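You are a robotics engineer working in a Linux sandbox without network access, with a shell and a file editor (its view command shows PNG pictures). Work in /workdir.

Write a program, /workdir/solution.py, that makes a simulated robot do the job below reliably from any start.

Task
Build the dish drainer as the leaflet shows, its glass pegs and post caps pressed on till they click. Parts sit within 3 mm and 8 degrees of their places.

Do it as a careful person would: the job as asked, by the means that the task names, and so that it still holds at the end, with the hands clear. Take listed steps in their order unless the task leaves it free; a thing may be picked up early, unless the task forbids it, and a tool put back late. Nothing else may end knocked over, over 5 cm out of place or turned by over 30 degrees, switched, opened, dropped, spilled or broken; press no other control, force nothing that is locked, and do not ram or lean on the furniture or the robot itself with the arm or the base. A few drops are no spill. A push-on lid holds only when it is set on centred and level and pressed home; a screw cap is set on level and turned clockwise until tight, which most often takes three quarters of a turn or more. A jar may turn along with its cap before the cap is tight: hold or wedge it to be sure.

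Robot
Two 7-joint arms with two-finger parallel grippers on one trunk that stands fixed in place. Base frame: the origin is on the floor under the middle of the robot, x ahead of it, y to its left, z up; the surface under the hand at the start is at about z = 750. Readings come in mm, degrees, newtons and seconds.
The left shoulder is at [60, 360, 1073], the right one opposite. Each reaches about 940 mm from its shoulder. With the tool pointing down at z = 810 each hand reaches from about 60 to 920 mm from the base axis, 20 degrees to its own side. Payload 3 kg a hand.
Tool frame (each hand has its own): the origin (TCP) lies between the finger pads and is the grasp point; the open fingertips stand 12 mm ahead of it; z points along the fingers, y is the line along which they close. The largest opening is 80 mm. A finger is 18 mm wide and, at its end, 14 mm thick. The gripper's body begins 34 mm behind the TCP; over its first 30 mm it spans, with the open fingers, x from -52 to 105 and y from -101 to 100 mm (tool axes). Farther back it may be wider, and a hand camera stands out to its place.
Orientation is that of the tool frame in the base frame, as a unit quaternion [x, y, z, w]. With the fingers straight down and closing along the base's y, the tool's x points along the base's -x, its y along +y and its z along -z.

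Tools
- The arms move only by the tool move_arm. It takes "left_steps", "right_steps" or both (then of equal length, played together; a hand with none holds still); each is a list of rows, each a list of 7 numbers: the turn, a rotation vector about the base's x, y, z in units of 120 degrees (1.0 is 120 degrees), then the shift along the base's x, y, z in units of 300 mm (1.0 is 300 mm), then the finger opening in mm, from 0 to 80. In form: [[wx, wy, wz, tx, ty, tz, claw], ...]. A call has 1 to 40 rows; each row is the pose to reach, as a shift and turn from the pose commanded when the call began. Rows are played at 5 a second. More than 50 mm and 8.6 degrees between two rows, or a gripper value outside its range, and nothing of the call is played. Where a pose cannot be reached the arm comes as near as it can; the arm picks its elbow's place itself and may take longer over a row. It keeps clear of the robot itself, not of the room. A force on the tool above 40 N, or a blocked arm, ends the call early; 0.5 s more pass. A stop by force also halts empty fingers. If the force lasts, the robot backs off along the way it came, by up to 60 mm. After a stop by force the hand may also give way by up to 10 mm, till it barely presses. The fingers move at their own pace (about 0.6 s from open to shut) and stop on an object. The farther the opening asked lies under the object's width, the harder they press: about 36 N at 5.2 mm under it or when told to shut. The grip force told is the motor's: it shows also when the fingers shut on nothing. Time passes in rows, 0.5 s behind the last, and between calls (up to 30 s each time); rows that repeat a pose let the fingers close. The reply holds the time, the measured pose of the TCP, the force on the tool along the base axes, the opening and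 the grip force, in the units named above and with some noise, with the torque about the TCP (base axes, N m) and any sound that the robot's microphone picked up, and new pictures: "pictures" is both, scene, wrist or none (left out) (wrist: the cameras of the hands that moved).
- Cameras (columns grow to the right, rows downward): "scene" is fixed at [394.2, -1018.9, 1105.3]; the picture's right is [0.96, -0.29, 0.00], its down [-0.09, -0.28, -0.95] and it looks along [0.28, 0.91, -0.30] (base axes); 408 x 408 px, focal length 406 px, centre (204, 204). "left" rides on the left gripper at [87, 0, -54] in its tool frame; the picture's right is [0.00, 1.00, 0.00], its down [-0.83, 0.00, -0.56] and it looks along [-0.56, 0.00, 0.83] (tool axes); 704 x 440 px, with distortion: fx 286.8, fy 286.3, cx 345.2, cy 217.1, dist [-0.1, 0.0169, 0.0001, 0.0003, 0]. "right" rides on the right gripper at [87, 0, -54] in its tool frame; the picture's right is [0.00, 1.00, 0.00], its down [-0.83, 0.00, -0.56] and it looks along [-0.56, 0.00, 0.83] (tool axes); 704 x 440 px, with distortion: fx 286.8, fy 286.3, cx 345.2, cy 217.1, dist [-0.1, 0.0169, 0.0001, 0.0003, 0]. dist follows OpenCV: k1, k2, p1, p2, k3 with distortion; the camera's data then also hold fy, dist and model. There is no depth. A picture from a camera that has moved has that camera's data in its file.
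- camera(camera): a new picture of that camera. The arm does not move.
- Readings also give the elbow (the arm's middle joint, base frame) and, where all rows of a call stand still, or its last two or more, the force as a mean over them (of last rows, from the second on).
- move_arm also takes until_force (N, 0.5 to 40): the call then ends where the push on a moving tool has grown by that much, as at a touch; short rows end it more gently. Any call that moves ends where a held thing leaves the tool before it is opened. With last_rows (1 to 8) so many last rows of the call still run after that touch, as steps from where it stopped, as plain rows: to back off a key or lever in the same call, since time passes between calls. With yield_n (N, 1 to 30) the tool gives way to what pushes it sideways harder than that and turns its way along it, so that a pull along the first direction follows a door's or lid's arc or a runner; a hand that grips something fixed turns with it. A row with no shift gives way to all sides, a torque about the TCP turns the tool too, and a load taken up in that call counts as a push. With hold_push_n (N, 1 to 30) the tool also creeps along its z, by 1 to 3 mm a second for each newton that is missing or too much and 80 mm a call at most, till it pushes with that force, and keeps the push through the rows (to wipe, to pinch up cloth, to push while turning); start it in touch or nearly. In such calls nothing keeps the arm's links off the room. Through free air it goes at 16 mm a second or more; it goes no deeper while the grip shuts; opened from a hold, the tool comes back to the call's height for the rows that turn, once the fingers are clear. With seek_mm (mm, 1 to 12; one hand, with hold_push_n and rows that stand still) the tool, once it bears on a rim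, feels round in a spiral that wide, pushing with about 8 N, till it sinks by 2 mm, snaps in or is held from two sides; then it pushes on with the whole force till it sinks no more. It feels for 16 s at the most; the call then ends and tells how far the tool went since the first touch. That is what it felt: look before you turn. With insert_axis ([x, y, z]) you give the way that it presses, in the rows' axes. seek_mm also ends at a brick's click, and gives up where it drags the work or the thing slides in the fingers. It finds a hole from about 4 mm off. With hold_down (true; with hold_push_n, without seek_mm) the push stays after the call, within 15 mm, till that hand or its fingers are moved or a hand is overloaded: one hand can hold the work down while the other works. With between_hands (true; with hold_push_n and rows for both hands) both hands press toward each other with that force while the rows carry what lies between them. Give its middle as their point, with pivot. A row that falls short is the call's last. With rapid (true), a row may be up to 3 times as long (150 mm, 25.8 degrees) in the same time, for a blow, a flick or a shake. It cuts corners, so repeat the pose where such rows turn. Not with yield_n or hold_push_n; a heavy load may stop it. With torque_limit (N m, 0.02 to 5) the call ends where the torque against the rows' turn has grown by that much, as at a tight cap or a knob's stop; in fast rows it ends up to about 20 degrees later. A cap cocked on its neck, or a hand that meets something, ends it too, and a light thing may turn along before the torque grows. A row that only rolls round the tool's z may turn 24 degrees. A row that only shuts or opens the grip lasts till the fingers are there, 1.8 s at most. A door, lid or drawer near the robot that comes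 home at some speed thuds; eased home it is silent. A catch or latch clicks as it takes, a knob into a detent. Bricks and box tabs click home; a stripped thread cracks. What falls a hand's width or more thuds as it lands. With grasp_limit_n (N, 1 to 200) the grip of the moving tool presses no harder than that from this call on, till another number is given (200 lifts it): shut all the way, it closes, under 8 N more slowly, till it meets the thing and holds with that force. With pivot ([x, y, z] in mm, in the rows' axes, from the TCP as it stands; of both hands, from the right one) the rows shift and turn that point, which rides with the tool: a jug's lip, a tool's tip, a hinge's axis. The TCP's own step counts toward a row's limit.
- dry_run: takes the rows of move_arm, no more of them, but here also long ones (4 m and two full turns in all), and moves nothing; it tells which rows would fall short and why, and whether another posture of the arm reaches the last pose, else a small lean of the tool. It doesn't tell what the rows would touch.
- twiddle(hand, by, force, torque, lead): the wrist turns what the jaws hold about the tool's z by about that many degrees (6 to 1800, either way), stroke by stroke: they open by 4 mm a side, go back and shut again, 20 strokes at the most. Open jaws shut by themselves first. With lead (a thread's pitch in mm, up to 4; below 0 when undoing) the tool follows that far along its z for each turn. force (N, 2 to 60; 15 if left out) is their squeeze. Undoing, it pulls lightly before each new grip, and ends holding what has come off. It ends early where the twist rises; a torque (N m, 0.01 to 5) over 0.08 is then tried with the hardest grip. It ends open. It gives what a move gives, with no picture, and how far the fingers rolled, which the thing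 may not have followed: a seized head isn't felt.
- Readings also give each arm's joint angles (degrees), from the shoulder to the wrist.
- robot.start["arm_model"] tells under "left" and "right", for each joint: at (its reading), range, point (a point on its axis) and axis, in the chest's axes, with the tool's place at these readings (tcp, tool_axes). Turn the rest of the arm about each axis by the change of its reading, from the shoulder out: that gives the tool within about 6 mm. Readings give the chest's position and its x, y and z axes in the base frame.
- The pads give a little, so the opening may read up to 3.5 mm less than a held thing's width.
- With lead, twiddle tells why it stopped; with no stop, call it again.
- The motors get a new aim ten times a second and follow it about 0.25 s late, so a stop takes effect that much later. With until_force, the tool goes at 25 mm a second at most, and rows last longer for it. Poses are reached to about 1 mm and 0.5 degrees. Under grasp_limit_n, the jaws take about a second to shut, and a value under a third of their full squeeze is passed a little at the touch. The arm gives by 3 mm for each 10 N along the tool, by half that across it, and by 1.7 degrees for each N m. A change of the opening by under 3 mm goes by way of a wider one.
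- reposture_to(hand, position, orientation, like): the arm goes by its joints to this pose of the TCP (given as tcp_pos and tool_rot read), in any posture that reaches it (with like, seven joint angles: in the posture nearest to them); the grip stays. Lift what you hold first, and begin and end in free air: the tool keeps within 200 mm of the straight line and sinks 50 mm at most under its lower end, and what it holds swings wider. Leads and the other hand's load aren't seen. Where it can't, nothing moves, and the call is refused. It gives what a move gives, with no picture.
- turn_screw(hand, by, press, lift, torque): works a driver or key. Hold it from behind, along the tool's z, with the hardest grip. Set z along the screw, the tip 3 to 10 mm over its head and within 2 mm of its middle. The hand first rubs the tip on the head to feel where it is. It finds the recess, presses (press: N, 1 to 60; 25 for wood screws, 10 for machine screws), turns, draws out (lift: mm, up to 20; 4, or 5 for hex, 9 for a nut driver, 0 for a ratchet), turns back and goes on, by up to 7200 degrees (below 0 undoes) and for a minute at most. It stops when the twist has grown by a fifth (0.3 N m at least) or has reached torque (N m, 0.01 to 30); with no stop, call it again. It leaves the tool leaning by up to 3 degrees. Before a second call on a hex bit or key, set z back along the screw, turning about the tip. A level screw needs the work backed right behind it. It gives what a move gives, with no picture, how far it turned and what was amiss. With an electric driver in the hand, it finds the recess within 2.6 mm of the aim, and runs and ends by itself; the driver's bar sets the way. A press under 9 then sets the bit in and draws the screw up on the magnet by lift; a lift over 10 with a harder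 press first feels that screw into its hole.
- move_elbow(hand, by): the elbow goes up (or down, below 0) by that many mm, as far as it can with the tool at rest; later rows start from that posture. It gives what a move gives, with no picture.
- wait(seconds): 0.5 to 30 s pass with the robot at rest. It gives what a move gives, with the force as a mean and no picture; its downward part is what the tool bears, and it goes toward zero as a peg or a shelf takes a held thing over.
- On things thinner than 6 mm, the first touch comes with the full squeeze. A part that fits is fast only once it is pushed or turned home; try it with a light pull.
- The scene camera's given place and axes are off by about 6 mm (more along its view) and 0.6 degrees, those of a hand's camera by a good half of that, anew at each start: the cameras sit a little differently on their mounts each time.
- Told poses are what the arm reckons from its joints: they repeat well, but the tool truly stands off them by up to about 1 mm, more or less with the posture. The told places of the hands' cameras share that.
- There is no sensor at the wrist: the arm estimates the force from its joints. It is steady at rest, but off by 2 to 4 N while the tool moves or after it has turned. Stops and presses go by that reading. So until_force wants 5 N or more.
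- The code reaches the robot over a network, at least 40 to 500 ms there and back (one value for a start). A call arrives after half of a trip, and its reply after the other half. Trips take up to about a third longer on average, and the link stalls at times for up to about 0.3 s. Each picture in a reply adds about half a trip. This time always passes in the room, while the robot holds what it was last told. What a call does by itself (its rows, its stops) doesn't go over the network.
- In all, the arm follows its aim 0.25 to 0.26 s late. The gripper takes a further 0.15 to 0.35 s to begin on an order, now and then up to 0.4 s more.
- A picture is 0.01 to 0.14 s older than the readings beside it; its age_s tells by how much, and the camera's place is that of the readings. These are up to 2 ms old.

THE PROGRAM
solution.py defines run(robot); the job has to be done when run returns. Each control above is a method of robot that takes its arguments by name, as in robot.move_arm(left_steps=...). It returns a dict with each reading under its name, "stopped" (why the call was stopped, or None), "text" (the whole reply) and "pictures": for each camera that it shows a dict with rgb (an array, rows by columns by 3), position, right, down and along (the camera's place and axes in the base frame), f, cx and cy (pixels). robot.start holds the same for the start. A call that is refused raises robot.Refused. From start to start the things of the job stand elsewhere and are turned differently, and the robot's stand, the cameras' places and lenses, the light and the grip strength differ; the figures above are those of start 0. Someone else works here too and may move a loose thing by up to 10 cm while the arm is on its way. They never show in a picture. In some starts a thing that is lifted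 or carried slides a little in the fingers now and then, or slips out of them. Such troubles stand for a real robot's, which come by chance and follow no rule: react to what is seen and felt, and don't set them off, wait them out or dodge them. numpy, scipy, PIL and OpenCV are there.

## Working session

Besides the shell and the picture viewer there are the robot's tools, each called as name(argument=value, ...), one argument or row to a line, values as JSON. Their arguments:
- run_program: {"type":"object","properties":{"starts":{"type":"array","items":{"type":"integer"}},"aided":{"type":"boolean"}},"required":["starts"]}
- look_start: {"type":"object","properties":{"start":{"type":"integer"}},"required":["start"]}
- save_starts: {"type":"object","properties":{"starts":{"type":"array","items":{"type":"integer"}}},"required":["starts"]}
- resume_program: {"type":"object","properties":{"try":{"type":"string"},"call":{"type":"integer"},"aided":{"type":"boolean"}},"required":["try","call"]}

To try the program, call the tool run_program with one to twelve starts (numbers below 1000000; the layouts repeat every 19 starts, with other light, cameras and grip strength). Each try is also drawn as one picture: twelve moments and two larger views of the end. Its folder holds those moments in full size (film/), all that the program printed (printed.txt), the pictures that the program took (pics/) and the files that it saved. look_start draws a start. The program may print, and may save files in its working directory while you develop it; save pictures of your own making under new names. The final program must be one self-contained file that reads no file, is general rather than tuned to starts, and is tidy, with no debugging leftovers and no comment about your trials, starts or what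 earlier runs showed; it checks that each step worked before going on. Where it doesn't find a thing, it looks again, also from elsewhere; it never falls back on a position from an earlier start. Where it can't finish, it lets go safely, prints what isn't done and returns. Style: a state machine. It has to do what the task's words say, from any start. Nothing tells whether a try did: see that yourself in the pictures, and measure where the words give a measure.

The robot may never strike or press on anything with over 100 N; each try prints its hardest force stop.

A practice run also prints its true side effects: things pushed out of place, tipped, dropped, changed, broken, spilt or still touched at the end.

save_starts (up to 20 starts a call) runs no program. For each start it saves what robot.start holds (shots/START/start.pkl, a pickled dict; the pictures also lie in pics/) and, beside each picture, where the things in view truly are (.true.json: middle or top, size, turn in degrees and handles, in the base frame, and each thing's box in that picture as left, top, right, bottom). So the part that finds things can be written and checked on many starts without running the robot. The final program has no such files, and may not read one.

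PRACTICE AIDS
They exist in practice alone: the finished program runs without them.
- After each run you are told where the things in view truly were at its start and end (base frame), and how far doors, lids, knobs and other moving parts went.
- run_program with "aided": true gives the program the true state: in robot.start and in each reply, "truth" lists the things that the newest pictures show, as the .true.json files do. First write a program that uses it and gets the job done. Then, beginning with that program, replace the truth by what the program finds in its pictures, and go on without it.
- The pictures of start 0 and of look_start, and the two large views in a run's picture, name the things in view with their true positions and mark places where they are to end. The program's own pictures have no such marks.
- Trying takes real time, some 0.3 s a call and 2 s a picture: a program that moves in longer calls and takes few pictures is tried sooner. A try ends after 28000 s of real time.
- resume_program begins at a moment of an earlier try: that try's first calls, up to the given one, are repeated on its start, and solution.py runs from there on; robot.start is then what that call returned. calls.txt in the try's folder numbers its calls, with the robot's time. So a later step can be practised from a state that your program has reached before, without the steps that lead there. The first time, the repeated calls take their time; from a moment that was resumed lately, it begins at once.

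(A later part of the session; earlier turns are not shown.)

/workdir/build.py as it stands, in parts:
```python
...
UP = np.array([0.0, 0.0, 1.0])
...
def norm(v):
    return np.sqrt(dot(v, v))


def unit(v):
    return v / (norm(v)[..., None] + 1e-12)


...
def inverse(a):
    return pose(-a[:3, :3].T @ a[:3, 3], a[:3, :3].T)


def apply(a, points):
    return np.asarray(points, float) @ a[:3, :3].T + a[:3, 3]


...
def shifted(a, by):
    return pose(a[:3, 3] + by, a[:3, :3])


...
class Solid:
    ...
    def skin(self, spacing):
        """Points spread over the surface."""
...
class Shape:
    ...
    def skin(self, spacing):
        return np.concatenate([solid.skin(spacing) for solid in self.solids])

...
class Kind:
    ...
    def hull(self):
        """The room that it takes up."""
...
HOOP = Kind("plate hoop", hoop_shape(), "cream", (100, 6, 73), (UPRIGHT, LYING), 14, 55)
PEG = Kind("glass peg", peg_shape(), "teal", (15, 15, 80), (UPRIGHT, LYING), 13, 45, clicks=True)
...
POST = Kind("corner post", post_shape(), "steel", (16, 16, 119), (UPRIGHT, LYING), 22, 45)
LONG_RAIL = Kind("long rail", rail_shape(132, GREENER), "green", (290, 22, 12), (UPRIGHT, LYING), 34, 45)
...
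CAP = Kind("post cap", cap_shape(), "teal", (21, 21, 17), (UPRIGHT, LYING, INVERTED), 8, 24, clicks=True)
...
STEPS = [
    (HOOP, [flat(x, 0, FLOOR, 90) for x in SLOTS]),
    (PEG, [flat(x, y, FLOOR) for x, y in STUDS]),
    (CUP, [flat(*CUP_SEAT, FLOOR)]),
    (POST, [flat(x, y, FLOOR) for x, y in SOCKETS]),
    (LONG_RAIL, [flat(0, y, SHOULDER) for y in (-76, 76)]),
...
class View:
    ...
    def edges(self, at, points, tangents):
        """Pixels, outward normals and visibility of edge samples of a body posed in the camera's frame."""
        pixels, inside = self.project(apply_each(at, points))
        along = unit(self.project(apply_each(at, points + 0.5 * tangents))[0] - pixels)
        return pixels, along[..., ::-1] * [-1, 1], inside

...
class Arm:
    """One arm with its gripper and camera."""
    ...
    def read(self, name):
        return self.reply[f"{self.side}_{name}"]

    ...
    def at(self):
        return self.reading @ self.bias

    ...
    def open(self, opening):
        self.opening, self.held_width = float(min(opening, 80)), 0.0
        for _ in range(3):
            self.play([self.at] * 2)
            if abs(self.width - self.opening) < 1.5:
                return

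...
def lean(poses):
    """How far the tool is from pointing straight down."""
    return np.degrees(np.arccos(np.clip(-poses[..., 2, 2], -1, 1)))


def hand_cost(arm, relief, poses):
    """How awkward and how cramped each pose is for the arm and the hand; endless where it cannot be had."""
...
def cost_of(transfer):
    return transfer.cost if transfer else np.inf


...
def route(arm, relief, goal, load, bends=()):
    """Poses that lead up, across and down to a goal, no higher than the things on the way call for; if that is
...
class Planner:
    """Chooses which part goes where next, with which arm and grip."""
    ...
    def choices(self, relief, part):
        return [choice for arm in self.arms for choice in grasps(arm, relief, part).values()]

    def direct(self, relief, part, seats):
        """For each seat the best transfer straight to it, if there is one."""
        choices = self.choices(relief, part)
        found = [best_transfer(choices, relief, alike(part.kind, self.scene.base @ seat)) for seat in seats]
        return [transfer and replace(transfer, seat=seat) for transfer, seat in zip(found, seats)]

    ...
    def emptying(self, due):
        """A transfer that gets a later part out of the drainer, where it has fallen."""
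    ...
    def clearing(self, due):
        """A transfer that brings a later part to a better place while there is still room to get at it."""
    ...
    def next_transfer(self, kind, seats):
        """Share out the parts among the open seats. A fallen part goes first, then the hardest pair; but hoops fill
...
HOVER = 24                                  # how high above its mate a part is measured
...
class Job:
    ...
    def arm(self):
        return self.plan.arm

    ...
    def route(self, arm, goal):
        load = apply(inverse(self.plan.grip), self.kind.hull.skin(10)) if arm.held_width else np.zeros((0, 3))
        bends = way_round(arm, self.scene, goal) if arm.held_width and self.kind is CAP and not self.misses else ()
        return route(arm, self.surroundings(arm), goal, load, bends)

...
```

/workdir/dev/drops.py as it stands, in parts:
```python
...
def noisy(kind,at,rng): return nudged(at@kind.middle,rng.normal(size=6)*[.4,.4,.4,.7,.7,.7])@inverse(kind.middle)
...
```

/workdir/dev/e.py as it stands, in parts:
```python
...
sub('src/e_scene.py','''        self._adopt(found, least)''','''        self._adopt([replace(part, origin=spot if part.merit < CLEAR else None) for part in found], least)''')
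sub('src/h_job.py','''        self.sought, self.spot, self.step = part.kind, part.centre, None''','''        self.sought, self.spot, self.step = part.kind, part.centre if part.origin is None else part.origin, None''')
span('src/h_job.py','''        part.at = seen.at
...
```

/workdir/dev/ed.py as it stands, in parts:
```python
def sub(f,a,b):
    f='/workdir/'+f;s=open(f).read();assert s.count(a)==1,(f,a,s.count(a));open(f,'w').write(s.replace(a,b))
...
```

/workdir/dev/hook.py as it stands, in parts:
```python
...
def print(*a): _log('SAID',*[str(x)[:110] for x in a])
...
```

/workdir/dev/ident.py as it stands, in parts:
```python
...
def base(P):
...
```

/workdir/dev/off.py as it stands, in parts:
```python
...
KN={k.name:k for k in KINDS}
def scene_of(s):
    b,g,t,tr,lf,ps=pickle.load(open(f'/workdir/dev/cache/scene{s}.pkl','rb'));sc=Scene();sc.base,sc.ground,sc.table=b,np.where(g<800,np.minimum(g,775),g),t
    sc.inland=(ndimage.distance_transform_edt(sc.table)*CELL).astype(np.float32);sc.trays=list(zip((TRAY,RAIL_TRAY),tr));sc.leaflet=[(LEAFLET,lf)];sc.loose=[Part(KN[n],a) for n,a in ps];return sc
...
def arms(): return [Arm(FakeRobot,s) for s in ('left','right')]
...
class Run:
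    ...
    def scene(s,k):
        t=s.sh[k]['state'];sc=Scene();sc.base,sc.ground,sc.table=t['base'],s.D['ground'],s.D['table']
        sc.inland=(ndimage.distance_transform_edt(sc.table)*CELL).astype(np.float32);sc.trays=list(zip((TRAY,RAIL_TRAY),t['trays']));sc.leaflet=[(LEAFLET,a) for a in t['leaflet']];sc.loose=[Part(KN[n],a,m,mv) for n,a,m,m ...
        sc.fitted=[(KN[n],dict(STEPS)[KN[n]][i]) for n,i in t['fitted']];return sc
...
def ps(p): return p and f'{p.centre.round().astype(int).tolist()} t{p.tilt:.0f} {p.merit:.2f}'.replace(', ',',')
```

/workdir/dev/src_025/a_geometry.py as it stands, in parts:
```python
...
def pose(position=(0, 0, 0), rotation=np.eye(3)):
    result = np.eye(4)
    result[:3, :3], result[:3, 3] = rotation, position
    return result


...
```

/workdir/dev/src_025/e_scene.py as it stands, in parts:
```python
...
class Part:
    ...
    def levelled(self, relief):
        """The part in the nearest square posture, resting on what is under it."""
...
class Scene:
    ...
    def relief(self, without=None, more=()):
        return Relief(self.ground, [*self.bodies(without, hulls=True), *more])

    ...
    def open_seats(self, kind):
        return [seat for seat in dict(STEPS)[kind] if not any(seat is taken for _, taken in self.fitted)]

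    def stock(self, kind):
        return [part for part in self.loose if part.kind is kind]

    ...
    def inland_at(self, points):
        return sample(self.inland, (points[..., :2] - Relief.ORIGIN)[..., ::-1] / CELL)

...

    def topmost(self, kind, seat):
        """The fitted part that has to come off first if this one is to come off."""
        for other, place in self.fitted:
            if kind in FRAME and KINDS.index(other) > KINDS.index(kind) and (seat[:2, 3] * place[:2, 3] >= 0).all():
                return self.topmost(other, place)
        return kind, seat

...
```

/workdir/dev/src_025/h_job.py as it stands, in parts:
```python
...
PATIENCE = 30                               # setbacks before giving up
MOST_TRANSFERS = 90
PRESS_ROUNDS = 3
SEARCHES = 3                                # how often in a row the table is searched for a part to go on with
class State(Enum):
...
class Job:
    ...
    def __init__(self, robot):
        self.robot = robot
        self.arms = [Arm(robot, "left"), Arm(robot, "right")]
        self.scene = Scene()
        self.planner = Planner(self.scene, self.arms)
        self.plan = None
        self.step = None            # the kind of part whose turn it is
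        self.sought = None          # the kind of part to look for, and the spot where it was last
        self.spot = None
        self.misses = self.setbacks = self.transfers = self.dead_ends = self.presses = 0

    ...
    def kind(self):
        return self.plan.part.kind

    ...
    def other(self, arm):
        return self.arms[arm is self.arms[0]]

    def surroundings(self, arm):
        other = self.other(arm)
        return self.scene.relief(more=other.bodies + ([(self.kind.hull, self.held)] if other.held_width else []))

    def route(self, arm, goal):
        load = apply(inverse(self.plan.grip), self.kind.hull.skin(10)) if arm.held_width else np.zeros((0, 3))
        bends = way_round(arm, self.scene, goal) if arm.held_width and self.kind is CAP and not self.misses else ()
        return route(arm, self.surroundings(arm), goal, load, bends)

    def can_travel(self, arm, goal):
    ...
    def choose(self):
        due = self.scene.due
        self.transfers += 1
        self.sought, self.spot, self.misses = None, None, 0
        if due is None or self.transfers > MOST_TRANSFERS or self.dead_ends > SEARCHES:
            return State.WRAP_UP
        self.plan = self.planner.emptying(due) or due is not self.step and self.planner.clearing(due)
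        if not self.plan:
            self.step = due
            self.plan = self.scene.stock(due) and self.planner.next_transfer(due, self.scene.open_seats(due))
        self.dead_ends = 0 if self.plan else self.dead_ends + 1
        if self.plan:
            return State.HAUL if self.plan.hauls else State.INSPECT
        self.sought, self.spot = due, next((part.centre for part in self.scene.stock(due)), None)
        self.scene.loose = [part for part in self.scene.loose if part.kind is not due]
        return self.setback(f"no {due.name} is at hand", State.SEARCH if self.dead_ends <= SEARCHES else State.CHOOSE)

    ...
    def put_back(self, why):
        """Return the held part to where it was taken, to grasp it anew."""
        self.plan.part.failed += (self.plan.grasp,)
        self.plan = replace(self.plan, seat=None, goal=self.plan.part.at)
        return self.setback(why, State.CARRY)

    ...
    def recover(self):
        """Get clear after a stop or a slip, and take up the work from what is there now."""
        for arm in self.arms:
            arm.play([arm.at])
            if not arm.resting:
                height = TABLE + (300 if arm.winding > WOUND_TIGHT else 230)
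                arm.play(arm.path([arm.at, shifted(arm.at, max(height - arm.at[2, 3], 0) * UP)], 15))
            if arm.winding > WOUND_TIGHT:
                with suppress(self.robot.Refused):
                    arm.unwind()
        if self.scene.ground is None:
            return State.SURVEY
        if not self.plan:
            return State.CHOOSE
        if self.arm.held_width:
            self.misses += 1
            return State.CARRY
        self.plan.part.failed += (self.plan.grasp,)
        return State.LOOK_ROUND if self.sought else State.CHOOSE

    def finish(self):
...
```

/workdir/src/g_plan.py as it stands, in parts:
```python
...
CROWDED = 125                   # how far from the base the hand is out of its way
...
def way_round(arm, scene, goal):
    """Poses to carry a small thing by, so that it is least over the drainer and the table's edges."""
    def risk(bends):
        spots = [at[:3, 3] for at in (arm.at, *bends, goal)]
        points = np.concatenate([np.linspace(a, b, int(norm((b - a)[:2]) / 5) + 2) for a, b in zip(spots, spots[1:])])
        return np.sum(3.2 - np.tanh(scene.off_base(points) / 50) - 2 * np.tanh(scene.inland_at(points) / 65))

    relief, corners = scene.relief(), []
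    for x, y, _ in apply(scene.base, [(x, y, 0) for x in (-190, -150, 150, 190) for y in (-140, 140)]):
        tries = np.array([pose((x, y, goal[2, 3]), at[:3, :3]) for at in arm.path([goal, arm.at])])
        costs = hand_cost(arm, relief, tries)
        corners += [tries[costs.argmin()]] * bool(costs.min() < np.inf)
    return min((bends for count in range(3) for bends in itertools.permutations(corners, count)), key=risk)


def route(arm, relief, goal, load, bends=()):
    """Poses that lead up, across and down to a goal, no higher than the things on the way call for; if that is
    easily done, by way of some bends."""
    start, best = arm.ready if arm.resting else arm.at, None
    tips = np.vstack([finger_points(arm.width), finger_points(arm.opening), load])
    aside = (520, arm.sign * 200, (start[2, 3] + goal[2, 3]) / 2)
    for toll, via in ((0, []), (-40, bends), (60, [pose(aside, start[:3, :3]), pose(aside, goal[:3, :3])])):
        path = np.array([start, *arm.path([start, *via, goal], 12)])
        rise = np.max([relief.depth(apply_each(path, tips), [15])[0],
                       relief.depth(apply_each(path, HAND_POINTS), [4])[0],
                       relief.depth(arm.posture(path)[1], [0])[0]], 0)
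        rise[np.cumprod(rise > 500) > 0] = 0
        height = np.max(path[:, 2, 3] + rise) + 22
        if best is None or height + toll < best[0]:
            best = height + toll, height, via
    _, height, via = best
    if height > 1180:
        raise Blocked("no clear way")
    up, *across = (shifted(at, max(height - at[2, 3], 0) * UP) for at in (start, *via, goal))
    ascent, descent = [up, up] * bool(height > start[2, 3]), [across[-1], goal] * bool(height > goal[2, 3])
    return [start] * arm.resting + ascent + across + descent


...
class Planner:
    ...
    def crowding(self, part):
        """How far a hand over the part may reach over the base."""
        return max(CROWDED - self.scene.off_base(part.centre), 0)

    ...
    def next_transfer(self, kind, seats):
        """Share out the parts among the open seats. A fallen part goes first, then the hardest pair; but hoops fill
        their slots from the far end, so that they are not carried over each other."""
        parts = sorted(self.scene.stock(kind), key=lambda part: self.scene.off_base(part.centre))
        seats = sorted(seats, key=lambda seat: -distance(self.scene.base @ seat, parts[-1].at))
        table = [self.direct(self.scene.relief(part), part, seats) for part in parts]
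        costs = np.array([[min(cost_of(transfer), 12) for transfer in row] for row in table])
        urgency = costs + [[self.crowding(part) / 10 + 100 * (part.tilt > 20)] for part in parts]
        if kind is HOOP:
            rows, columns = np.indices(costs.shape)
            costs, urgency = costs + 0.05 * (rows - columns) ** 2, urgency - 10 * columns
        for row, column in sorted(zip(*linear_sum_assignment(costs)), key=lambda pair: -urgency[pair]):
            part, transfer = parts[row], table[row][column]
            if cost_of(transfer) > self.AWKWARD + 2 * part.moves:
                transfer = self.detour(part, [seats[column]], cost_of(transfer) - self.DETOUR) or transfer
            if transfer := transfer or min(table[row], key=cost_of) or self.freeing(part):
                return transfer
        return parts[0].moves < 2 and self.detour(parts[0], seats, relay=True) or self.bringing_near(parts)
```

```bash
cd /workdir && ls runs | tr '\n' ' ' | sed 's/_start/:/g'; echo; for d in runs/0*_start*; do [ -f $d/log.txt ] || continue; n=$(grep -c "\(corner post\|glass peg\) slipped" $d/log.txt); if [ "$n" != 0 ]; then echo "$d $n $(tail -1 $d/log.txt | cut -c1-60)"; grep -B2 -A3 "\(corner post\|glass peg\) slipped" $d/log.txt | grep "left the tool\|look_round\|slipped" | sed 's/.*measured one//; s/SAID Setback: the//; s/slipped out.*//; s/missing.*//' | cut -c1-80 | tr '\n' ' '; echo; fi; done
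```

```text
002:1 003:0 004:1 004:11 004:12 005:0 005:10 005:13 005:15 005:16 005:17 005:18 005:4 005:7 005:8 006:4 007:14 007:2 007:3 007:5 007:6 007:9 008:4 009:4 010:4 011:4 012:0 012:1 012:4 013:0 013:1 013:11 013:12 013:2 013:3 013:4 013:5 013:6 013:8 014:0 014:10 014:11 014:13 014:15 014:18 014:2 014:3 014:4 014:7 015:100 015:101 015:102 015:103 015:104 015:105 015:106 015:107 015:108 015:109 015:110 015:111 016:112 016:113 016:114 016:115 016:116 016:117 016:118 016:119 016:120 016:121 017:122 017:123 017:124 017:125 017:126 017:127 017:128 017:129 017:130 017:131 018:132 018:133 018:134 018:135 018:136 018:137 018:138 018:139 018:140 018:141 019:142 019:143 019:144 019:145 019:146 019:147 019:148 019:149 019:150 019:151 020:148 021:147 022:144 023:152 023:153 023:163 023:164 023:166 023:167 023:169 023:170 024:200 024:201 024:202 024:203 024:204 024:205 024:206 024:207 024:208 024:209 024:210 024:211 025:207 025:212 025:213 025:214 025:215 025:216 025:217 025:218 025:219 025:220 025:221 025:222 026:223 026:224 026:225 026:228 026:229 026:232 
runs/013_start3 1 SAID Not done: 4 x post cap
 (677.50 289.60 903.30) 0.00  corner post  look_round #67-70 t718 1s  (post (641 346 817) 0 0.63)  
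runs/014_start18 1 SAID Not done: 4 x post cap
 (580.20 473.80 1001.60) 0.00  corner post  look_round #58-61 t601 4s  (post (851 247 813) 23 0.60)  
runs/015_start101 1 choose  t1803 0s  == post cap right 0.40 [630.8 -70.6 877.5]
 glass peg  look_round #137-140 t1043 5s  ( peg (639 -32 794) 52 0.88)  
runs/015_start102 2 choose  t1258 0s  == post cap right 0.41 [553.4 -34.1 877.8]
 glass peg  look_round #51-54 t421 6s  ( peg (626 170 840) 92 0.82)   (541.80 54.60 906.10) 0.00  corner post  look_round #91-94 t697 6s  (post (471 152 758) 90 0.77)  
runs/015_start103 2 choose  t1235 0s  == post cap right 0.40 [555.0 59.6 877.6] 
 glass peg  look_round #40-43 t331 5s  ( peg (737 480 797) 0 0.83)   corner post  look_round #67-70 t552 5s  (post (797 362 766) 90 0.92)  
runs/015_start104 2 SAID Not done: 4 x post cap
 glass peg  look_round #83-86 t674 5s  ( peg (741 436 797) 1 0.81)   corner post  look_round #100-103 t810 5s  (post (651 -76 764) 94 0.64)  
runs/015_start105 1 choose  t1149 0s  == post cap right 0.64 [516.1 4.5 877.2] -
 glass peg  look_round #52-55 t450 5s  ( peg (585 -9 800) 0 0.88)  
runs/015_start106 5 SAID Not done: 4 x post cap
 glass peg  look_round #241-244 t1656 5s  ( peg (685 267 779) 85 0.86)   (619.20 368.20 905.90) 0.00  corner post  look_round #392-395 t2716 7s  (post (651 356 769) 94 0.77)   (562.80 179.60 899.70) 0.00  corner post  look_round #415-418 t2924 6s  (post (524 161 758) 90 0.71)   corner post  look_round #431-434 t3093 7s  (post (677 472 766) 90 0.88)   (524.50 165.30 899.90) 0.00  corner post  look_round #463-466 t3333 6s  (post (884 -347 756) 117 0.81)  
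runs/015_start107 1 choose  t1596 0s  == post cap right 0.40 [554.8 15.4 877.6] 
 glass peg  look_round #59-62 t551 4s  ( peg (590 62 802) 25 0.75)  
runs/015_start108 1 choose  t1650 0s  == post cap right 0.40 [721.8 -138.5 876.3
 glass peg  look_round #79-82 t827 6s  ( peg (611 -88 800) 0 0.88)  
runs/016_start117 1 choose  t1342 0s  == post cap right 0.40 [548.6 52.4 877.3] 
 (544.40 126.00 905.20) 0.00  corner post  look_round #66-69 t635 10s  (post (493 91 757) 90 0.82)  
runs/016_start119 2 choose  t1581 0s  == post cap right 0.40 [655.4 -35.6 877.0]
 corner post   (503.30 229.20 907.30) 0.00 look_round #88-91 t666 10s    (430.30 266.50 888.40) 0.00  corner post  look_round #123-126 t929 10s  (post (417 302 768) 109 0.70)  
runs/017_start122 2 choose  t2166 0s  == post cap right 0.40 [555.9 59.4 877.3] 
 glass peg  look_round #81-84 t574 9s  ( peg (794 202 771) 97 0.86)   corner post  look_round #135-138 t1021 32s   
runs/017_start123 1 SAID Not done: 3 x post cap
 (498.80 253.80 956.20) 0.00  corner post  look_round #105-108 t915 32s  (post (525 363 816) 0 0.74)  
runs/017_start124 1 SAID Not done: 4 x post cap
 corner post  look_round #60-63 t521 8s  (post (726 263 766) 90 0.84)  
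runs/017_start125 1 choose  t1301 0s  == post cap right 3.61 [610.3 13.5 877.0] 
 corner post  look_round #76-79 t662 29s  (post (605 366 775) 90 0.62)  
runs/017_start126 2 choose  t1671 0s  == post cap left 0.59 [705.9 280.1 877.0] 
 glass peg  look_round #67-70 t677 7s  ( peg (643 272 800) 0 0.89)   corner post  look_round #105-108 t1020 32s  (post (722 415 769) 97 0.84)  
runs/017_start127 2 choose  t1426 0s  == post cap right 0.40 [569.1 -134.1 877.2
 glass peg  look_round #64-67 t560 7s  ( peg (747 330 797) 0 0.82)   corner post  look_round #103-106 t885 30s  (post (614 321 817) 0 0.73)  
runs/017_start128 2 SAID Not done: 4 x post cap
 glass peg  look_round #52-55 t503 7s  ( peg (679 258 777) 92 0.76)   (547.50 58.40 904.40) 0.00  corner post  look_round #102-105 t930 35s   
runs/017_start129 1 SAID Not done: 1 x post cap
 glass peg  look_round #52-55 t433 8s  ( peg (710 99 800) 1 0.83)  
runs/017_start131 1 SAID Not done: 4 x post cap
 corner post  look_round #78-81 t753 51s  (post (773 -67 771) 98 0.67)  
runs/018_start132 1 SAID Not done: 4 x post cap
 corner post  look_round #92-95 t686 61s  (post (859 -330 777) 106 0.59)  
runs/018_start133 3 SAID Not done: 4 x post cap
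 corner post  look_round #84-86 t760 33s    corner post  look_round #103-106 t956 37s  (post (672 217 776) 90 0.64)   corner post  look_round #121-124 t1180 45s  (post (542 -64 779) 105 0.72)  
runs/018_start134 4 SAID Not done: 4 x post cap
 corner post  look_round #60-63 t551 69s  (post (517 138 757) 90 0.75)   corner post  look_round #86-89 t839 32s  (post (741 164 820) 0 0.66)   corner post  look_round #95-98 t925 79s    corner post  look_round #156-159 t1585 32s  (post (494 266 817) 0 0.68)  
runs/018_start135 3 SAID Not done: 4 x post cap
 corner post  look_round #59-61 t529 30s  (post (878 -11 758) 91 0.75)   corner post  look_round #70-73 t643 40s  (post (596 227 776) 90 0.65)   corner post  look_round #86-89 t823 39s  (post (597 253 776) 89 0.60)  
runs/018_start136 4 SAID Not done: 4 x post cap
 corner post  look_round #52-55 t502 12s  (post (681 326 766) 90 0.90)   corner post  look_round #72-75 t713 43s  (post (759 -150 764) 109 0.59)   corner post  look_round #90-93 t952 38s  (post (768 265 769) 87 0.85)   corner post  look_round #112-115 t1184 37s  (post (587 306 817) 0 0.76)  
runs/018_start137 4 SAID Not done: 4 x post cap
 corner post  look_round #51-54 t482 30s  (post (542 176 765) 123 0.66)   corner post  look_round #71-74 t743 87s  (post (528 -185 758) 92 0.61)   corner post  look_round #83-86 t865 11s  (post (400 255 765) 102 0.80)   corner post   (669.20 257.60 800.90) 0.00 look_round #120-123 t1254 10s  (post (688 277 765) 90 0.84)  
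runs/018_start138 3 SAID Not done: 4 x post cap
 corner post  look_round #52-55 t501 38s    corner post  look_round #84-87 t817 81s    corner post  look_round #132-135 t1501 41s   
runs/018_start139 4 SAID Not done: 4 x post cap
 corner post  look_round #64-67 t589 10s  (post (658 420 765) 90 0.83)   corner post  look_round #81-84 t771 36s  (post (546 385 817) 0 0.74)   corner post  look_round #93-96 t882 46s  (post (629 46 819) 0 0.65)   corner post  look_round #105-108 t989 9s  (post (597 325 817) 0 0.77)  
runs/018_start140 4 SAID Not done: 4 x post cap
 corner post  look_round #59-62 t534 1s  (post (647 446 817) 0 0.80)   corner post  look_round #72-75 t640 36s  (post (669 364 827) 0 0.67)   corner post  look_round #84-87 t764 36s  (post (681 277 817) 0 0.73)   corner post  look_round #96-99 t876 40s   
runs/018_start141 4 SAID Not done: 4 x post cap
 corner post  look_round #52-55 t430 37s  (post (733 390 772) 101 0.80)   corner post  look_round #69-72 t599 63s  (post (696 -48 763) 90 0.71)   corner post  look_round #102-105 t945 11s  (post (761 359 769) 97 0.77)   corner post  look_round #119-122 t1104 68s  (post (534 329 772) 75 0.68)  
runs/019_start142 2 choose  t1478 0s  == post cap right 1.31 [711.8 41.8 877.3] 
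 corner post  look_round #74-77 t673 10s  (post (639 225 772) 101 0.87)   corner post  look_round #90-93 t808 21s  (post (508 264 765) 82 0.76)  
runs/019_start143 2 choose  t1456 0s  == post cap right 0.64 [506.7 -148.3 876.9
 corner post  look_round #60-63 t599 8s  (post (734 -8 772) 98 0.91)   corner post  look_round #88-91 t849 7s  (post (578 282 817) 0 0.80)  
runs/019_start144 3 SAID Not done: 2 x post cap
 glass peg  look_round #48-51 t430 12s  ( peg (615 33 795) 53 0.92)   corner post  look_round #82-85 t756 7s  (post (739 454 766) 90 0.89)   corner post  look_round #104-107 t941 1s  (post (635 495 817) 0 0.80)  
runs/019_start145 2 SAID Not done: 4 x post cap
 corner post  look_round #72-75 t641 8s  (post (774 63 765) 101 0.84)   corner post  look_round  t831 0s   look_round  t834 0s   
runs/019_start146 2 choose  t1867 0s  == post cap right 0.40 [720.4 -137.5 877.3
 corner post  look_round #75-78 t765 8s  (post (580 183 816) 0 0.77)   corner post  look_round #87-90 t857 6s  (post (596 130 786) 68 0.78)  
runs/019_start147 3 SAID Not done: 4 x post cap
 glass peg  look_round #51-54 t493 8s  ( peg (774 276 764) 92 0.85)   corner post  look_round #92-95 t849 32s  (post (695 292 816) 0 0.74)   corner post  look_round #104-107 t956 23s  (post (681 277 775) 90 0.71)  
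runs/019_start148 2 SAID Not done: 1 x post cap
 corner post  look_round #100-103 t900 31s  (post (740 232 772) 100 0.77)   corner post  look_round #117-120 t1075 20s  (post (713 147 773) 81 0.66)  
runs/019_start149 2 choose  t1669 0s  == post cap right 0.41 [553.9 133.5 877.0]
 corner post  look_round #67-70 t736 12s  (post (812 189 819) 0 0.76)   corner post  look_round #81-84 t853 6s  (post (561 316 775) 91 0.85)  
runs/019_start150 3 SAID Not done: 4 x post cap
 glass peg  look_round #53-56 t535 7s  ( peg (641 346 799) 0 0.88)   corner post  look_round #70-73 t679 25s  (post (397 35 820) 0 0.76)   (464.30 122.50 956.20) 0.00  corner post  look_round #87-90 t842 8s  (post (513 100 759) 90 0.89)  
runs/019_start151 2 SAID Not done: 1 x post cap
 corner post  look_round #83-86 t709 7s  (post (470 413 776) 90 0.80)   corner post  look_round #117-120 t993 18s  (post (498 469 817) 0 0.73)  
runs/024_start208 1 SAID Not done: fitting 1 x corner post, fitting 2 x long rai
 (558.30 318.00 971.30) 0.00  corner post  look_round #59-62 t549 18s   
runs/025_start215 1 SAID The dish drainer is built.
 (633.20 193.40 907.80) 0.00  corner post   (633.10 193.50 907.70) 0.00 look_round #79-82 t760 5s  (post (571 278 776) 90 0.81)  
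runs/025_start217 1 SAID The dish drainer is built.
 (789.50 252.00 906.80) 0.00  corner post  look_round #56-59 t489 6s  (post (731 342 817) 0 0.81)  
runs/025_start221 1 SAID The dish drainer is built.
 (675.00 284.50 970.40) 0.00  corner post  look_round #77-80 t693 17s  (post (761 384 765) 88 0.72)  
runs/026_start223 1 SAID Not done: fitting 1 x corner post, fitting 2 x long rai
 (575.20 142.90 971.50) 0.00  corner post  look_round #87-90 t723 18s   
```

```bash
cd /workdir/dev && export OMP_NUM_THREADS=1 && cat > t232.py <<'E'
from off import *
R=Run('026_start232');sc=R.scene(25);A=arms();P=Planner(sc,A)
seats=sc.open_seats(HOOP)
print([ (sc.base@s)[:3,3].round() for s in seats])
for p in sc.stock(HOOP):
    print(ps(p),[round(cost_of(t),1) for t in P.direct(sc.relief(p),p,seats)],[(c.arm.side,round(c.cost,1),round(float(lean(c.grasp)))) for c in P.choices(sc.relief(p),p)][:6])
t=P.next_transfer(HOOP,seats);print(ps(t.part),t.goal[:3,3],t.seat is not None,t.cost,t.width,t.hauls)
E
python t232.py; sed -n 1,44p ../src/e_scene.py; cat ed.py; sed -n 1,200p whole.py | head -60
```

```text
[array([621., -42., 760.]), array([588., -36., 760.]), array([556., -30., 760.])]
[587,218,795] t0 0.77 [np.float64(5.1), np.float64(7.5), np.float64(4.9)] [('left', np.float64(1.0), 15), ('left', np.float64(1.9), 30), ('right', np.float64(1.0), 15), ('right', np.float64(1.5), 0), ('right', np.float64(2.2), 30), ('right', np.float64(4.2), 30)]
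[632,219,795] t0 0.65 [np.float64(7.0), inf, np.float64(6.9)] [('left', np.float64(1.1), 15), ('left', np.float64(1.9), 30), ('right', np.float64(2.0), 15), ('right', np.float64(2.7), 30)]
[621,-41,804] t8 0.80 [np.float64(4.4), np.float64(1.4), np.float64(4.4)] [('left', np.float64(1.3), 7), ('left', np.float64(1.4), 8), ('left', np.float64(2.8), 22), ('left', np.float64(3.0), 23), ('left', np.float64(4.4), 8), ('left', np.float64(6.5), 38)]
[587,218,795] t0 0.77 [620.78 -42.12 760.15] True 5.13271460692246 6 False
class Relief:
    """The height of whatever stands on each spot, on a grid twice as fine as the maps."""
    STEP = CELL / 2
    ORIGIN = np.array([MAP_X[0, 0], MAP_Y[0, 0]])

    def __init__(self, ground, bodies):
        self.layers = [np.kron(ground, np.ones((2, 2))).astype(np.float32)]
        for shape, at in bodies:
            for solid in shape.solids:
                self._raise(solid, at)

    def _cells(self, points):
        return [((points[..., k] - self.ORIGIN[k]) / self.STEP + 0.5).astype(int).clip(0, size - 1)
                for k, size in enumerate(self.layers[0].shape)]

    def _raise(self, solid, at):
        corners = apply(at, solid.centre) + np.outer((-1, 1), np.abs(at[:3, :3]) @ solid.half)
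        window = tuple(slice(low, high + 1) for low, high in self._cells(corners))
        spots = np.dstack([*(np.mgrid[window] * self.STEP + self.ORIGIN[:, None, None]), 0 * self.layers[0][window]])
        enter, leave = solid.crossing(apply(inverse(at), spots), at[2, :3], 0)
        self.layers[0][window] = np.maximum(self.layers[0][window], leave * (leave > enter))

    def height(self, points, margins):
        """For each margin, the greatest height within about so many mm of each point."""
        while len(self.layers) <= round(max(margins) / self.STEP):
            form = cv2.MORPH_RECT if len(self.layers) % 2 == 0 else cv2.MORPH_CROSS
            self.layers.append(cv2.dilate(self.layers[-1], cv2.getStructuringElement(form, (3, 3))))
        rows, columns = self._cells(np.asarray(points))
        cells = rows * self.layers[0].shape[1] + columns
        return np.array([self.layers[round(margin / self.STEP)].take(cells) for margin in margins])

    def depth(self, points, margins):
        """For each margin, how far each set of points has to rise to be clear."""
        return (self.height(points, margins) - points[..., 2]).max(-1)


# ---------------------------------------------------------------- what stands where

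# The merits from which a part is worth a closer look, is taken to be there, and leaves no doubt about its pose.
LIKELY, SURE, CLEAR = 0.42, 0.52, 0.65
ALONG_ROD = (6, 2, 2, 0, 4, 3)          # how far the pose of a lying rod may be off once its sides are found


@dataclass(eq=False)
def sub(f,a,b):
    f='/workdir/'+f;s=open(f).read();assert s.count(a)==1,(f,a,s.count(a));open(f,'w').write(s.replace(a,b))
def span(f,a,b,new):
    f='/workdir/'+f;s=open(f).read();i=s.index(a);j=s.index(b,i+1) if b else len(s);open(f,'w').write(s[:i]+new+s[j:])
from off import *
from drops import noisy
from multiprocessing import Pool
def moved(sc,rng,what):
    for _ in range(300):
        way=rng.uniform(40,100)*turn((0,0,rng.uniform(0,360)))[0]
        if what=='base':
            around=Relief(sc.ground,[*sc.trays,*sc.leaflet,*[(p.kind.hull,p.at) for p in sc.loose]]);sole=apply(sc.base,np.mgrid[-150:151:6,-95:96:5,10:11].reshape(3,-1).T)+way
            if around.height(sole,[2.5]).max()<TABLE+4 and sc.inland_at(sole).min()>5:sc.base=shifted(sc.base,way);return 'base%s'%way[:2].round().astype(int).tolist()
        else:
            free=[p for p in sc.loose if p.kind in(CUP,CAP,*RAILS)];p=free[rng.integers(len(free))];pts=apply(p.at,p.kind.hull.skin(4))+way
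            if pts[:,2].min()<TABLE+3 and sc.relief(p).height(pts,[2.5]).max()<TABLE+4 and sc.inland_at(pts).min()>5:p.at=shifted(p.at,way);return p.kind.name+str(p.centre[:2].round().astype(int).tolist())
    return 'none'
def one(a):
    s,n,what=a;rng=np.random.default_rng(s*100+n);sc=scene_of(s);sc.base=nudged(sc.base,rng.normal(size=6)*[1,1,0,0,0,.3]);o=f'{s}/{n} '+(moved(sc,rng,what) if what else '')+':'
    if what and 'none' in o:return True,o
    P=Planner(sc,arms());t0=time.time();step=None;worst=0
    for i in range(60):
        due=sc.due
        if due is None:return True,o+f' ok n{i} worst {worst:.0f} {time.time()-t0:.0f}s'
        t=P.emptying(due) or due is not step and P.clearing(due)
        if not t:step=due;t=P.next_transfer(due,sc.open_seats(due))
        if not t:return False,o+f' NONE {due.name} {[ps(p) for p in sc.stock(due)]} seats {[(sc.base@q)[:2,3].round().astype(int).tolist() for q in sc.open_seats(due)]}'
        if t.hauls:w=.88*(t.goal-t.part.at)[:3,3];sc.base=shifted(sc.base,w);sc.hauled=sc.hauled+w;o+=' HAUL%s'%w[:2].round().astype(int).tolist();continue
        sc.loose.remove(t.part);kind=t.part.kind;worst=max(worst,t.cost)
        if t.seat is not None:sc.fitted.append((kind,t.seat));continue
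        g=Part(kind,t.goal).levelled(sc.relief()).at if t.topples else t.goal
        sc.loose.append(Part(kind,noisy(kind,g,rng),moves=t.part.moves+1));o+=' '+kind.name[-4:].strip()+('~' if not t.width else '')
    return False,o+' LOOP'
if __name__=='__main__':
    jobs=eval(sys.argv[1]);f=open('cache/'+sys.argv[2],'w')
    for ok,o in Pool(2).imap(one,jobs):f.write(o+'\n');f.flush()
    f.write('END\n');f.close()
```

```bash
cd /workdir/dev && export OMP_NUM_THREADS=1 && cp -r ../src src_026 && python - <<'E'
from ed import *
sub('src/e_scene.py','''    def topmost(self, kind, seat):''','''    def is_free(self, seat, part):
        """Whether a part can go down into a seat without meeting another loose one."""
        back = inverse(self.base @ seat)
        clouds = (apply(back @ other.at, other.kind.shape.skin(6)) for other in self.loose if other is not part)
        return not any((np.abs(points[points[:, 2] > 0]) < part.kind.size / 2)[:, :2].all(1).any() for points in clouds)

    def topmost(self, kind, seat):''')
sub('src/g_plan.py','''        table = [self.direct(self.scene.relief(part), part, seats) for part in parts]
''','''        table = [[transfer if transfer and self.scene.is_free(transfer.seat, part) else None
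                  for transfer in self.direct(self.scene.relief(part), part, seats)] for part in parts]
''')
sub('src/g_plan.py','''        urgency = costs + [[self.crowding(part) / 10 + 100 * (part.tilt > 20)] for part in parts]
''','''        urgency = costs + [[self.crowding(part) / 10 + 100 * (part.tilt > 20) + 200 * (self.crowding(part) > CROWDED)]
                           for part in parts]
''')
sub('src/h_job.py','''        if self.arm.held_width:
            self.misses += 1
            return State.CARRY
''','''        if self.arm.held_width:
            self.misses, self.stops = self.misses + 1, self.stops + 1
            if self.stops == MOST_STOPS // 2:
                return self.put_back(f"the way of the {self.kind.name} is not free")
            return State.CARRY if self.stops < MOST_STOPS else State.FINISH
''')
sub('src/h_job.py','''MOST_TRANSFERS = 90
''','''MOST_STOPS = 6                              # with one part in the hand; after half of them it is put back
MOST_TRANSFERS = 90
''')
sub('src/h_job.py','self.misses = self.setbacks =','self.misses = self.stops = self.setbacks =')
sub('src/h_job.py','self.sought, self.spot, self.misses = None, None, 0','self.sought, self.spot, self.misses, self.stops = None, None, 0, 0')
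E
grep -n "size" ../src/c_models.py | head; sed -n '/def off_base/,/def floor_at/p' ../src/e_scene.py; python t232.py | tail -1
cat > carryh.py <<'E'
from off import *
import re,collections
H=collections.defaultdict(list)
for d in sorted(glob.glob('../runs/02[456]_*')):
    kinds=[(float(m[1]),m[2]) for m in re.finditer(r'choose  t(\d+) \d+s  == (\w+ \w+)',open(d+'/log.txt').read())]
    print(d,len(kinds));break
E
grep -n " carry " ../runs/026_start223/trace.txt | cut -c1-100 | tail -5; sed -n 1,3p ../runs/026_start223/calls.txt | cut -c1-200; ls cache | grep scene | tr '\n' ' '
```

```text
167:    size: tuple         # along x, y and z
175:        return self.size[0] == self.size[1]
184:        return pose((0, 0, self.size[2] / 2))
191:            shape.cylinder(0, 0, 0, self.size[2], self.size[0] / 2)
193:            shape.box(0, 0, 0, self.size[2], self.size[0] / 2, self.size[1] / 2)
202:        if self.size[0] > 150:
207:        return np.abs(posture[:3, :3]) @ self.size
    def off_base(self, points):
        """How far points lie outside the base."""
        return (np.abs(apply(inverse(self.base), points)[..., :2]) - (150, 95)).max(-1)

    def floor_at(self, points):
[621,-41,804] t8 0.80 [np.float64(4.4), np.float64(1.4), np.float64(4.4)] [('left', np.float64(1.3), 7), ('left', np.float64(1.4), 8), ('left', np.float64(2.8), 22), ('left', np.float64(3.0), 23), ('left', np.float64(4.4), 8), ('left', np.float64(6.5), 38)]
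311:637.40 carry l 25 [712.6 -127.5 908.6] err [0.4 -0.3 0.7] [0.0 0.0 0.1] F [-1.5 1.7 -1.3] w 8.20
330:671.30 carry l 10 [714.0 136.8 907.6] err [0.2 -1.0 -0.4] [0.1 -0.1 0.1] F [-0.8 -0.8 -0.4] w 8.
351:707.60 carry l 24 [560.4 -126.0 907.8] err [15.2 268.7 63.6] [0.3 -0.2 34.8] F [-0.1 -0.7 0.5] w
416:890.00 carry r 13 [669.5 -487.5 824.4] err [1.3 0.1 0.8] [-0.0 -0.2 -0.6] F [-1.5 1.4 -2.6] w 21
524:1244.10 carry l 10 [561.9 138.2 907.7] err [0.9 -0.6 0.6] [0.3 0.1 0.0] F [0.4 -0.1 -1.4] w 8.20
1 1.8 s move_arm
2 4.5 s move_arm
3 7.4 s move_arm
scene0.pkl scene1.pkl scene10.pkl scene11.pkl scene12.pkl scene13.pkl scene14.pkl scene15.pkl scene16.pkl scene17.pkl scene18.pkl scene2.pkl scene3.pkl scene4.pkl scene5.pkl scene6.pkl scene7.pkl scene8.pkl scene9.pkl Traceback (most recent call last):
  File "/workdir/dev/t232.py", line 7, in <module>
    t=P.next_transfer(HOOP,seats);print(ps(t.part),t.goal[:3,3],t.seat is not None,t.cost,t.width,t.hauls)
  File "/workdir/build.py", line 2272, in next_transfer
    table = [[transfer if transfer and self.scene.is_free(transfer.seat, part) else None
                                       ~~~~~~~~~~~~~~~~~~^^^^^^^^^^^^^^^^^^^^^
  File "/workdir/build.py", line 1522, in is_free
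    return not any((np.abs(points[points[:, 2] > 0]) < part.kind.size / 2)[:, :2].all(1).any() for points in clouds)
               ~~~^^^^^^^^^^^^^^^^^^^^^^^^^^^^^^^^^^^^^^^^^^^^^^^^^^^^^^^^^^^^^^^^^^^^^^^^^^^^^^^^^^^^^^^^^^^^^^^^^^
  File "/workdir/build.py", line 1522, in <genexpr>
    return not any((np.abs(points[points[:, 2] > 0]) < part.kind.size / 2)[:, :2].all(1).any() for points in clouds)
                                                       ~~~~~~~~~~~~~~~^~~
TypeError: unsupported operand type(s) for /: 'tuple' and 'int'
```

```bash
cd /workdir/dev && export OMP_NUM_THREADS=1 && python - <<'E'
from ed import *
sub('src/e_scene.py','''        back = inverse(self.base @ seat)
        clouds = (apply(back @ other.at, other.kind.shape.skin(6)) for other in self.loose if other is not part)
        return not any((np.abs(points[points[:, 2] > 0]) < part.kind.size / 2)[:, :2].all(1).any() for points in clouds)
''','''        back, half = inverse(self.base @ seat), np.divide(part.kind.size[:2], 2)
        clouds = (apply(back @ other.at, other.kind.shape.skin(6)) for other in self.loose if other is not part)
        return not any((np.abs(points[points[:, 2] > 0, :2]) < half).all(1).any() for points in clouds)
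''')
E
python t232.py | tail -1
cat > routes.py <<'E'
from off import *
from drops import noisy
from multiprocessing import Pool
def one(s):
    rng=np.random.default_rng(s);sc=scene_of(s);P=Planner(sc,arms());step=None;out=[]
    for i in range(60):
        due=sc.due
        if due is LONG_RAIL:break
        t=P.emptying(due) or due is not step and P.clearing(due)
        if not t:step=due;t=P.next_transfer(due,sc.open_seats(due))
        sc.loose.remove(t.part);kind=t.part.kind
        if kind in(POST,PEG):out.append((s,kind.name,t.arm.side,t.grasp,t.grip,t.goal,t.width,[(p.kind.name,p.at) for p in sc.loose],[(k.name,[q is x for x in dict(STEPS)[k]].index(True)) for k,q in sc.fitted]))
        if t.seat is not None:sc.fitted.append((kind,t.seat));continue
        g=Part(kind,t.goal).levelled(sc.relief()).at if t.topples else t.goal
        sc.loose.append(Part(kind,noisy(kind,g,rng),moves=t.part.moves+1))
    return out
if __name__=='__main__':
    pickle.dump(sum(Pool(2).map(one,range(19)),[]),open('cache/routes.pkl','wb'))
E
time python routes.py
cat > routes2.py <<'E'
from off import *
def setarm(a,at,w):
    a.reply=dict(a.reply);a.reply.update({f'{a.side}_tcp_pos':at[:3,3],f'{a.side}_tool_rot':Rotation.from_matrix(at[:3,:3]).as_quat(),f'{a.side}_gripper_width':w});a.opening=0.;a.held_width=w
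def cases():
    for s,kn,side,grasp,grip,goal,w,loose,fitted in pickle.load(open('cache/routes.pkl','rb')):
        sc=scene_of(s);sc.loose=[Part(KN[n],a) for n,a in loose];sc.fitted=[(KN[n],dict(STEPS)[KN[n]][i]) for n,i in fitted]
        a=Arm(FakeRobot,side);setarm(a,shifted(grasp,25*UP),w);kind=KN[kn]
        yield s,sc,a,kind,shifted(goal@grip,(kind.depth+HOVER)*UP),apply(inverse(grip),kind.hull.skin(10)),grip
if __name__=='__main__':
  last=None
  for s,sc,a,kind,g,load,grip in cases():
    if kind is not POST:continue
    rel=sc.relief();r=route(a,rel,g,load);h=max(p[2,3] for p in r)
    path=a.path([a.at,g],12);side=unit(np.cross(UP,(g-a.at)[:3,3]));best=[]
    for k in(-80,-55,-30,30,55,80):
        n=min(4,len(path)//3);b=[shifted(path[n],k*side),shifted(path[-1-n],k*side)]
        if np.isfinite(hand_cost(a,rel,np.array(b))).all():
            r=route(a,rel,g,load,b);best.append((round(max(p[2,3] for p in r)),abs(k)))
    if s!=last:print();print(s,end=': ')
    last=s;print(f'L{norm((g-a.at)[:2,3]):.0f} {h:.0f}>{min(best,default=None)}',end=' | ')
E
python routes2.py
```

```text
[621,-41,804] t8 0.80 [588.39 -35.81 760.16] True 1.3929140019994615 6 False

0: L509 959>(959, 30) | L356 910>(910, 30) | L436 971>(907, 30) | L310 907>(907, 30) | 
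1: L414 956>(907, 30) | L358 911>(907, 30) | L309 907>(907, 30) | L457 971>(971, 30) | 
2: L418 962>(907, 30) | L287 907>(907, 30) | L324 907>(907, 30) | L471 956>(956, 30) | 
3: L425 955>(951, 30) | L299 907>(907, 30) | L288 907>(907, 30) | L441 971>(907, 80) | 
4: L505 958>(958, 30) | L365 907>(907, 30) | L444 971>(971, 30) | L274 907>(907, 30) | 
5: L517 971>(956, 30) | L474 963>(907, 30) | L207 907>(907, 30) | L216 907>(907, 30) | 
6: L486 971>(956, 30) | L296 911>(907, 30) | L474 907>(907, 30) | L236 907>(907, 30) | 
7: L534 971>(971, 30) | L489 963>(911, 55) | L222 907>(907, 30) | L245 907>(907, 30) | 
8: L419 972>(908, 30) | L295 907>(907, 30) | L444 956>(907, 30) | L293 907>(907, 30) | 
9: L438 971>(963, 80) | L307 907>(907, 30) | L412 1002>(907, 80) | L268 907>(907, 30) | 
10: L533 958>(958, 30) | L351 907>(907, 30) | L465 971>(907, 30) | L314 907>(907, 30) | 
11: L530 971>(971, 30) | L225 907>(907, 30) | L218 907>(907, 30) | L483 1002>(907, 80) | 
12: L489 971>(907, 30) | L251 907>(907, 30) | L498 907>(907, 30) | L246 907>(907, 30) | 
13: L493 971>(907, 55) | L477 907>(907, 30) | L313 907>(907, 30) | L218 907>(907, 30) | 
14: L471 963>(907, 30) | L208 907>(907, 30) | L471 1002>(907, 30) | L220 907>(907, 30) | 
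15: L499 971>(907, 30) | L294 911>(907, 30) | L501 907>(907, 30) | L231 907>(907, 30) | 
16: L397 955>(907, 55) | L357 1000>(907, 30) | L419 971>(907, 30) | L281 907>(907, 30) | 
17: L294 907>(907, 30) | L372 909>(907, 30) | L480 971>(963, 80) | L469 956>(910, 80) | 
18: L506 971>(956, 30) | L225 907>(907, 30) | L482 963>(963, 30) | L243 907>(907, 30) | 
real	2m27.493s
user	4m15.445s
sys	0m10.542s
```

```bash
cd /workdir/dev && export OMP_NUM_THREADS=1 && sed -n '/^def unit/,/^$/p' ../src/a_geometry.py; sed -n '/def inland_at/,/^$/p' ../src/e_scene.py; python - <<'E'
from ed import *
sub('src/g_plan.py','''    """Poses to carry a small thing by, so that it is least over the drainer and the table's edges."""''','''    """The way to carry a small thing by, so that it is least over the drainer and the table's edges."""''')
sub('src/g_plan.py','''    return min((bends for count in range(3) for bends in itertools.permutations(corners, count)), key=risk)


def route(arm, relief, goal, load, bends=()):
    """Poses that lead up, across and down to a goal, no higher than the things on the way call for; if that is
    easily done, by way of some bends."""''','''    return [(-40, min((bends for count in range(3) for bends in itertools.permutations(corners, count)), key=risk))]


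def swerves(arm, scene, goal):
    """Ways beside the straight one, by which a long thing may be carried lower."""
    path, aside = arm.path([arm.at, goal], 12), unit(np.cross(UP, (goal - arm.at)[:3, 3]))
    relief, lead, ways = scene.relief(), min(4, len(path) // 3), []
    for by in (-80, -55, -30, 30, 55, 80):
        bends = np.array([shifted(path[k], by * aside) for k in (lead, lead, -1 - lead, -1 - lead)])
        if scene.inland_at(bends[:, :3, 3]).min() > 90 and np.isfinite(hand_cost(arm, relief, bends)).all():
            ways.append((15 + abs(by) / 4, bends))
    return ways


def route(arm, relief, goal, load, ways):
    """Poses that lead up, across and down to a goal, no higher than the things on the way call for. Other ways than
    the straight one are given by their bends, after the height that they have to save."""''')
sub('src/g_plan.py','''    for toll, via in ((0, []), (-40, bends), (60, [pose(aside, start[:3, :3]), pose(aside, goal[:3, :3])])):''','''    for toll, via in ((0, []), (100, [pose(aside, start[:3, :3]), pose(aside, goal[:3, :3])]), *ways):''')
sub('src/h_job.py','''        bends = way_round(arm, self.scene, goal) if arm.held_width and self.kind is CAP and not self.misses else ()
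        return route(arm, self.surroundings(arm), goal, load, bends)
''','''        ways = {CAP: way_round, POST: swerves}.get(self.kind) if arm.held_width and not self.misses else None
        return route(arm, self.surroundings(arm), goal, load, ways(arm, self.scene, goal) if ways else [])
''')
E
cat > routes3.py <<'E'
from routes2 import *
last=None
for s,sc,a,kind,g,load,grip in cases():
    if kind is not POST:continue
    rel=sc.relief();t=time.time();r=route(a,rel,g,load,swerves(a,sc,g));h=max(p[2,3] for p in r);pp_=np.array(a.path([a.at,*r],30))
    if s!=last:print();print(s,end=': ')
    last=s;print(f'{h:.0f} n{len(r)} c{hand_cost(a,rel,pp_).max():.1f} in{sc.inland_at(pp_[:,:3,3]).min():.0f}',end=' | ')
print(time.time()-t)
E
python routes3.py; grep -n "route(" ../src/*.py hook_plain.py
```

```text
def unit(v):
    return v / (norm(v)[..., None] + 1e-12)

    def inland_at(self, points):
        return sample(self.inland, (points[..., :2] - Relief.ORIGIN)[..., ::-1] / CELL)


0: 959 n5 c2.6 in75 | 910 n3 c0.8 in127 | 971 n5 c0.0 in85 | 907 n3 c0.0 in87 | 
1: 907 n7 c0.4 in229 | 911 n5 c0.0 in73 | 907 n3 c0.0 in84 | 971 n5 c0.0 in122 | 
2: 907 n7 c1.1 in246 | 907 n3 c0.8 in195 | 907 n3 c0.0 in63 | 956 n5 c0.0 in98 | 
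3: 955 n5 c2.1 in240 | 907 n3 c0.3 in189 | 907 n3 c0.0 in85 | 971 n5 c0.0 in122 | 
4: 958 n5 c0.4 in97 | 907 n3 c0.1 in149 | 971 n5 c0.1 in67 | 907 n3 c0.0 in96 | 
5: 971 n5 c0.2 in92 | 907 n7 c0.0 in126 | 907 n3 c0.0 in144 | 907 n3 c0.0 in248 | 
6: 971 n5 c2.0 in231 | 911 n5 c0.4 in127 | 907 n3 c0.0 in179 | 907 n3 c0.0 in75 | 
7: 971 n5 c0.9 in91 | 911 n9 c0.0 in109 | 907 n3 c0.0 in143 | 907 n3 c0.0 in195 | 
8: 908 n7 c0.4 in230 | 907 n3 c0.2 in178 | 956 n5 c0.0 in105 | 907 n3 c0.0 in74 | 
9: 971 n5 c0.2 in139 | 907 n3 c0.0 in39 | 956 n9 c0.0 in46 | 907 n3 c0.0 in241 | 
10: 958 n5 c3.0 in130 | 907 n3 c0.7 in234 | 971 n5 c0.2 in104 | 907 n3 c0.0 in78 | 
11: 971 n5 c1.7 in79 | 907 n3 c0.0 in235 | 907 n3 c0.0 in131 | 913 n9 c0.0 in106 | 
12: 907 n7 c0.2 in243 | 907 n3 c0.0 in198 | 907 n3 c0.0 in146 | 907 n3 c0.0 in94 | 
13: 907 n7 c1.7 in245 | 907 n3 c0.0 in146 | 907 n3 c0.0 in94 | 907 n3 c0.0 in173 | 
14: 907 n7 c0.8 in239 | 907 n3 c0.0 in110 | 971 n9 c0.0 in84 | 907 n3 c0.0 in187 | 
15: 907 n7 c0.8 in246 | 911 n5 c0.3 in146 | 907 n3 c0.1 in94 | 907 n3 c0.0 in159 | 
16: 907 n7 c1.4 in231 | 907 n7 c1.0 in75 | 907 n7 c0.0 in98 | 907 n3 c0.0 in103 | 
17: 907 n3 c1.7 in75 | 909 n5 c0.4 in128 | 971 n5 c0.6 in180 | 956 n5 c0.2 in98 | 
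18: 971 n5 c0.3 in131 | 907 n3 c0.0 in78 | 963 n5 c0.0 in151 | 907 n3 c0.0 in183 | 0.10149335861206055
../src/g_plan.py:216:def route(arm, relief, goal, load, ways):
../src/h_job.py:117:    def route(self, arm, goal):
../src/h_job.py:120:        return route(arm, self.surroundings(arm), goal, load, ways(arm, self.scene, goal) if ways else [])
../src/h_job.py:124:            return arm.reaches(self.route(arm, goal))
../src/h_job.py:129:        arm.move(*self.route(arm, goal), step=30 if arm.held_width else 45)
../src/h_job.py:181:                way = self.route(watcher, at)
hook_plain.py:72:        todo.remove((j.kind,len(j.scene.open_seats(j.kind))));a=j.arm;j.now='inject';path=a.path([a.at,*j.route(a,j.over_goal(j.kind.depth+HOVER))],30)
```

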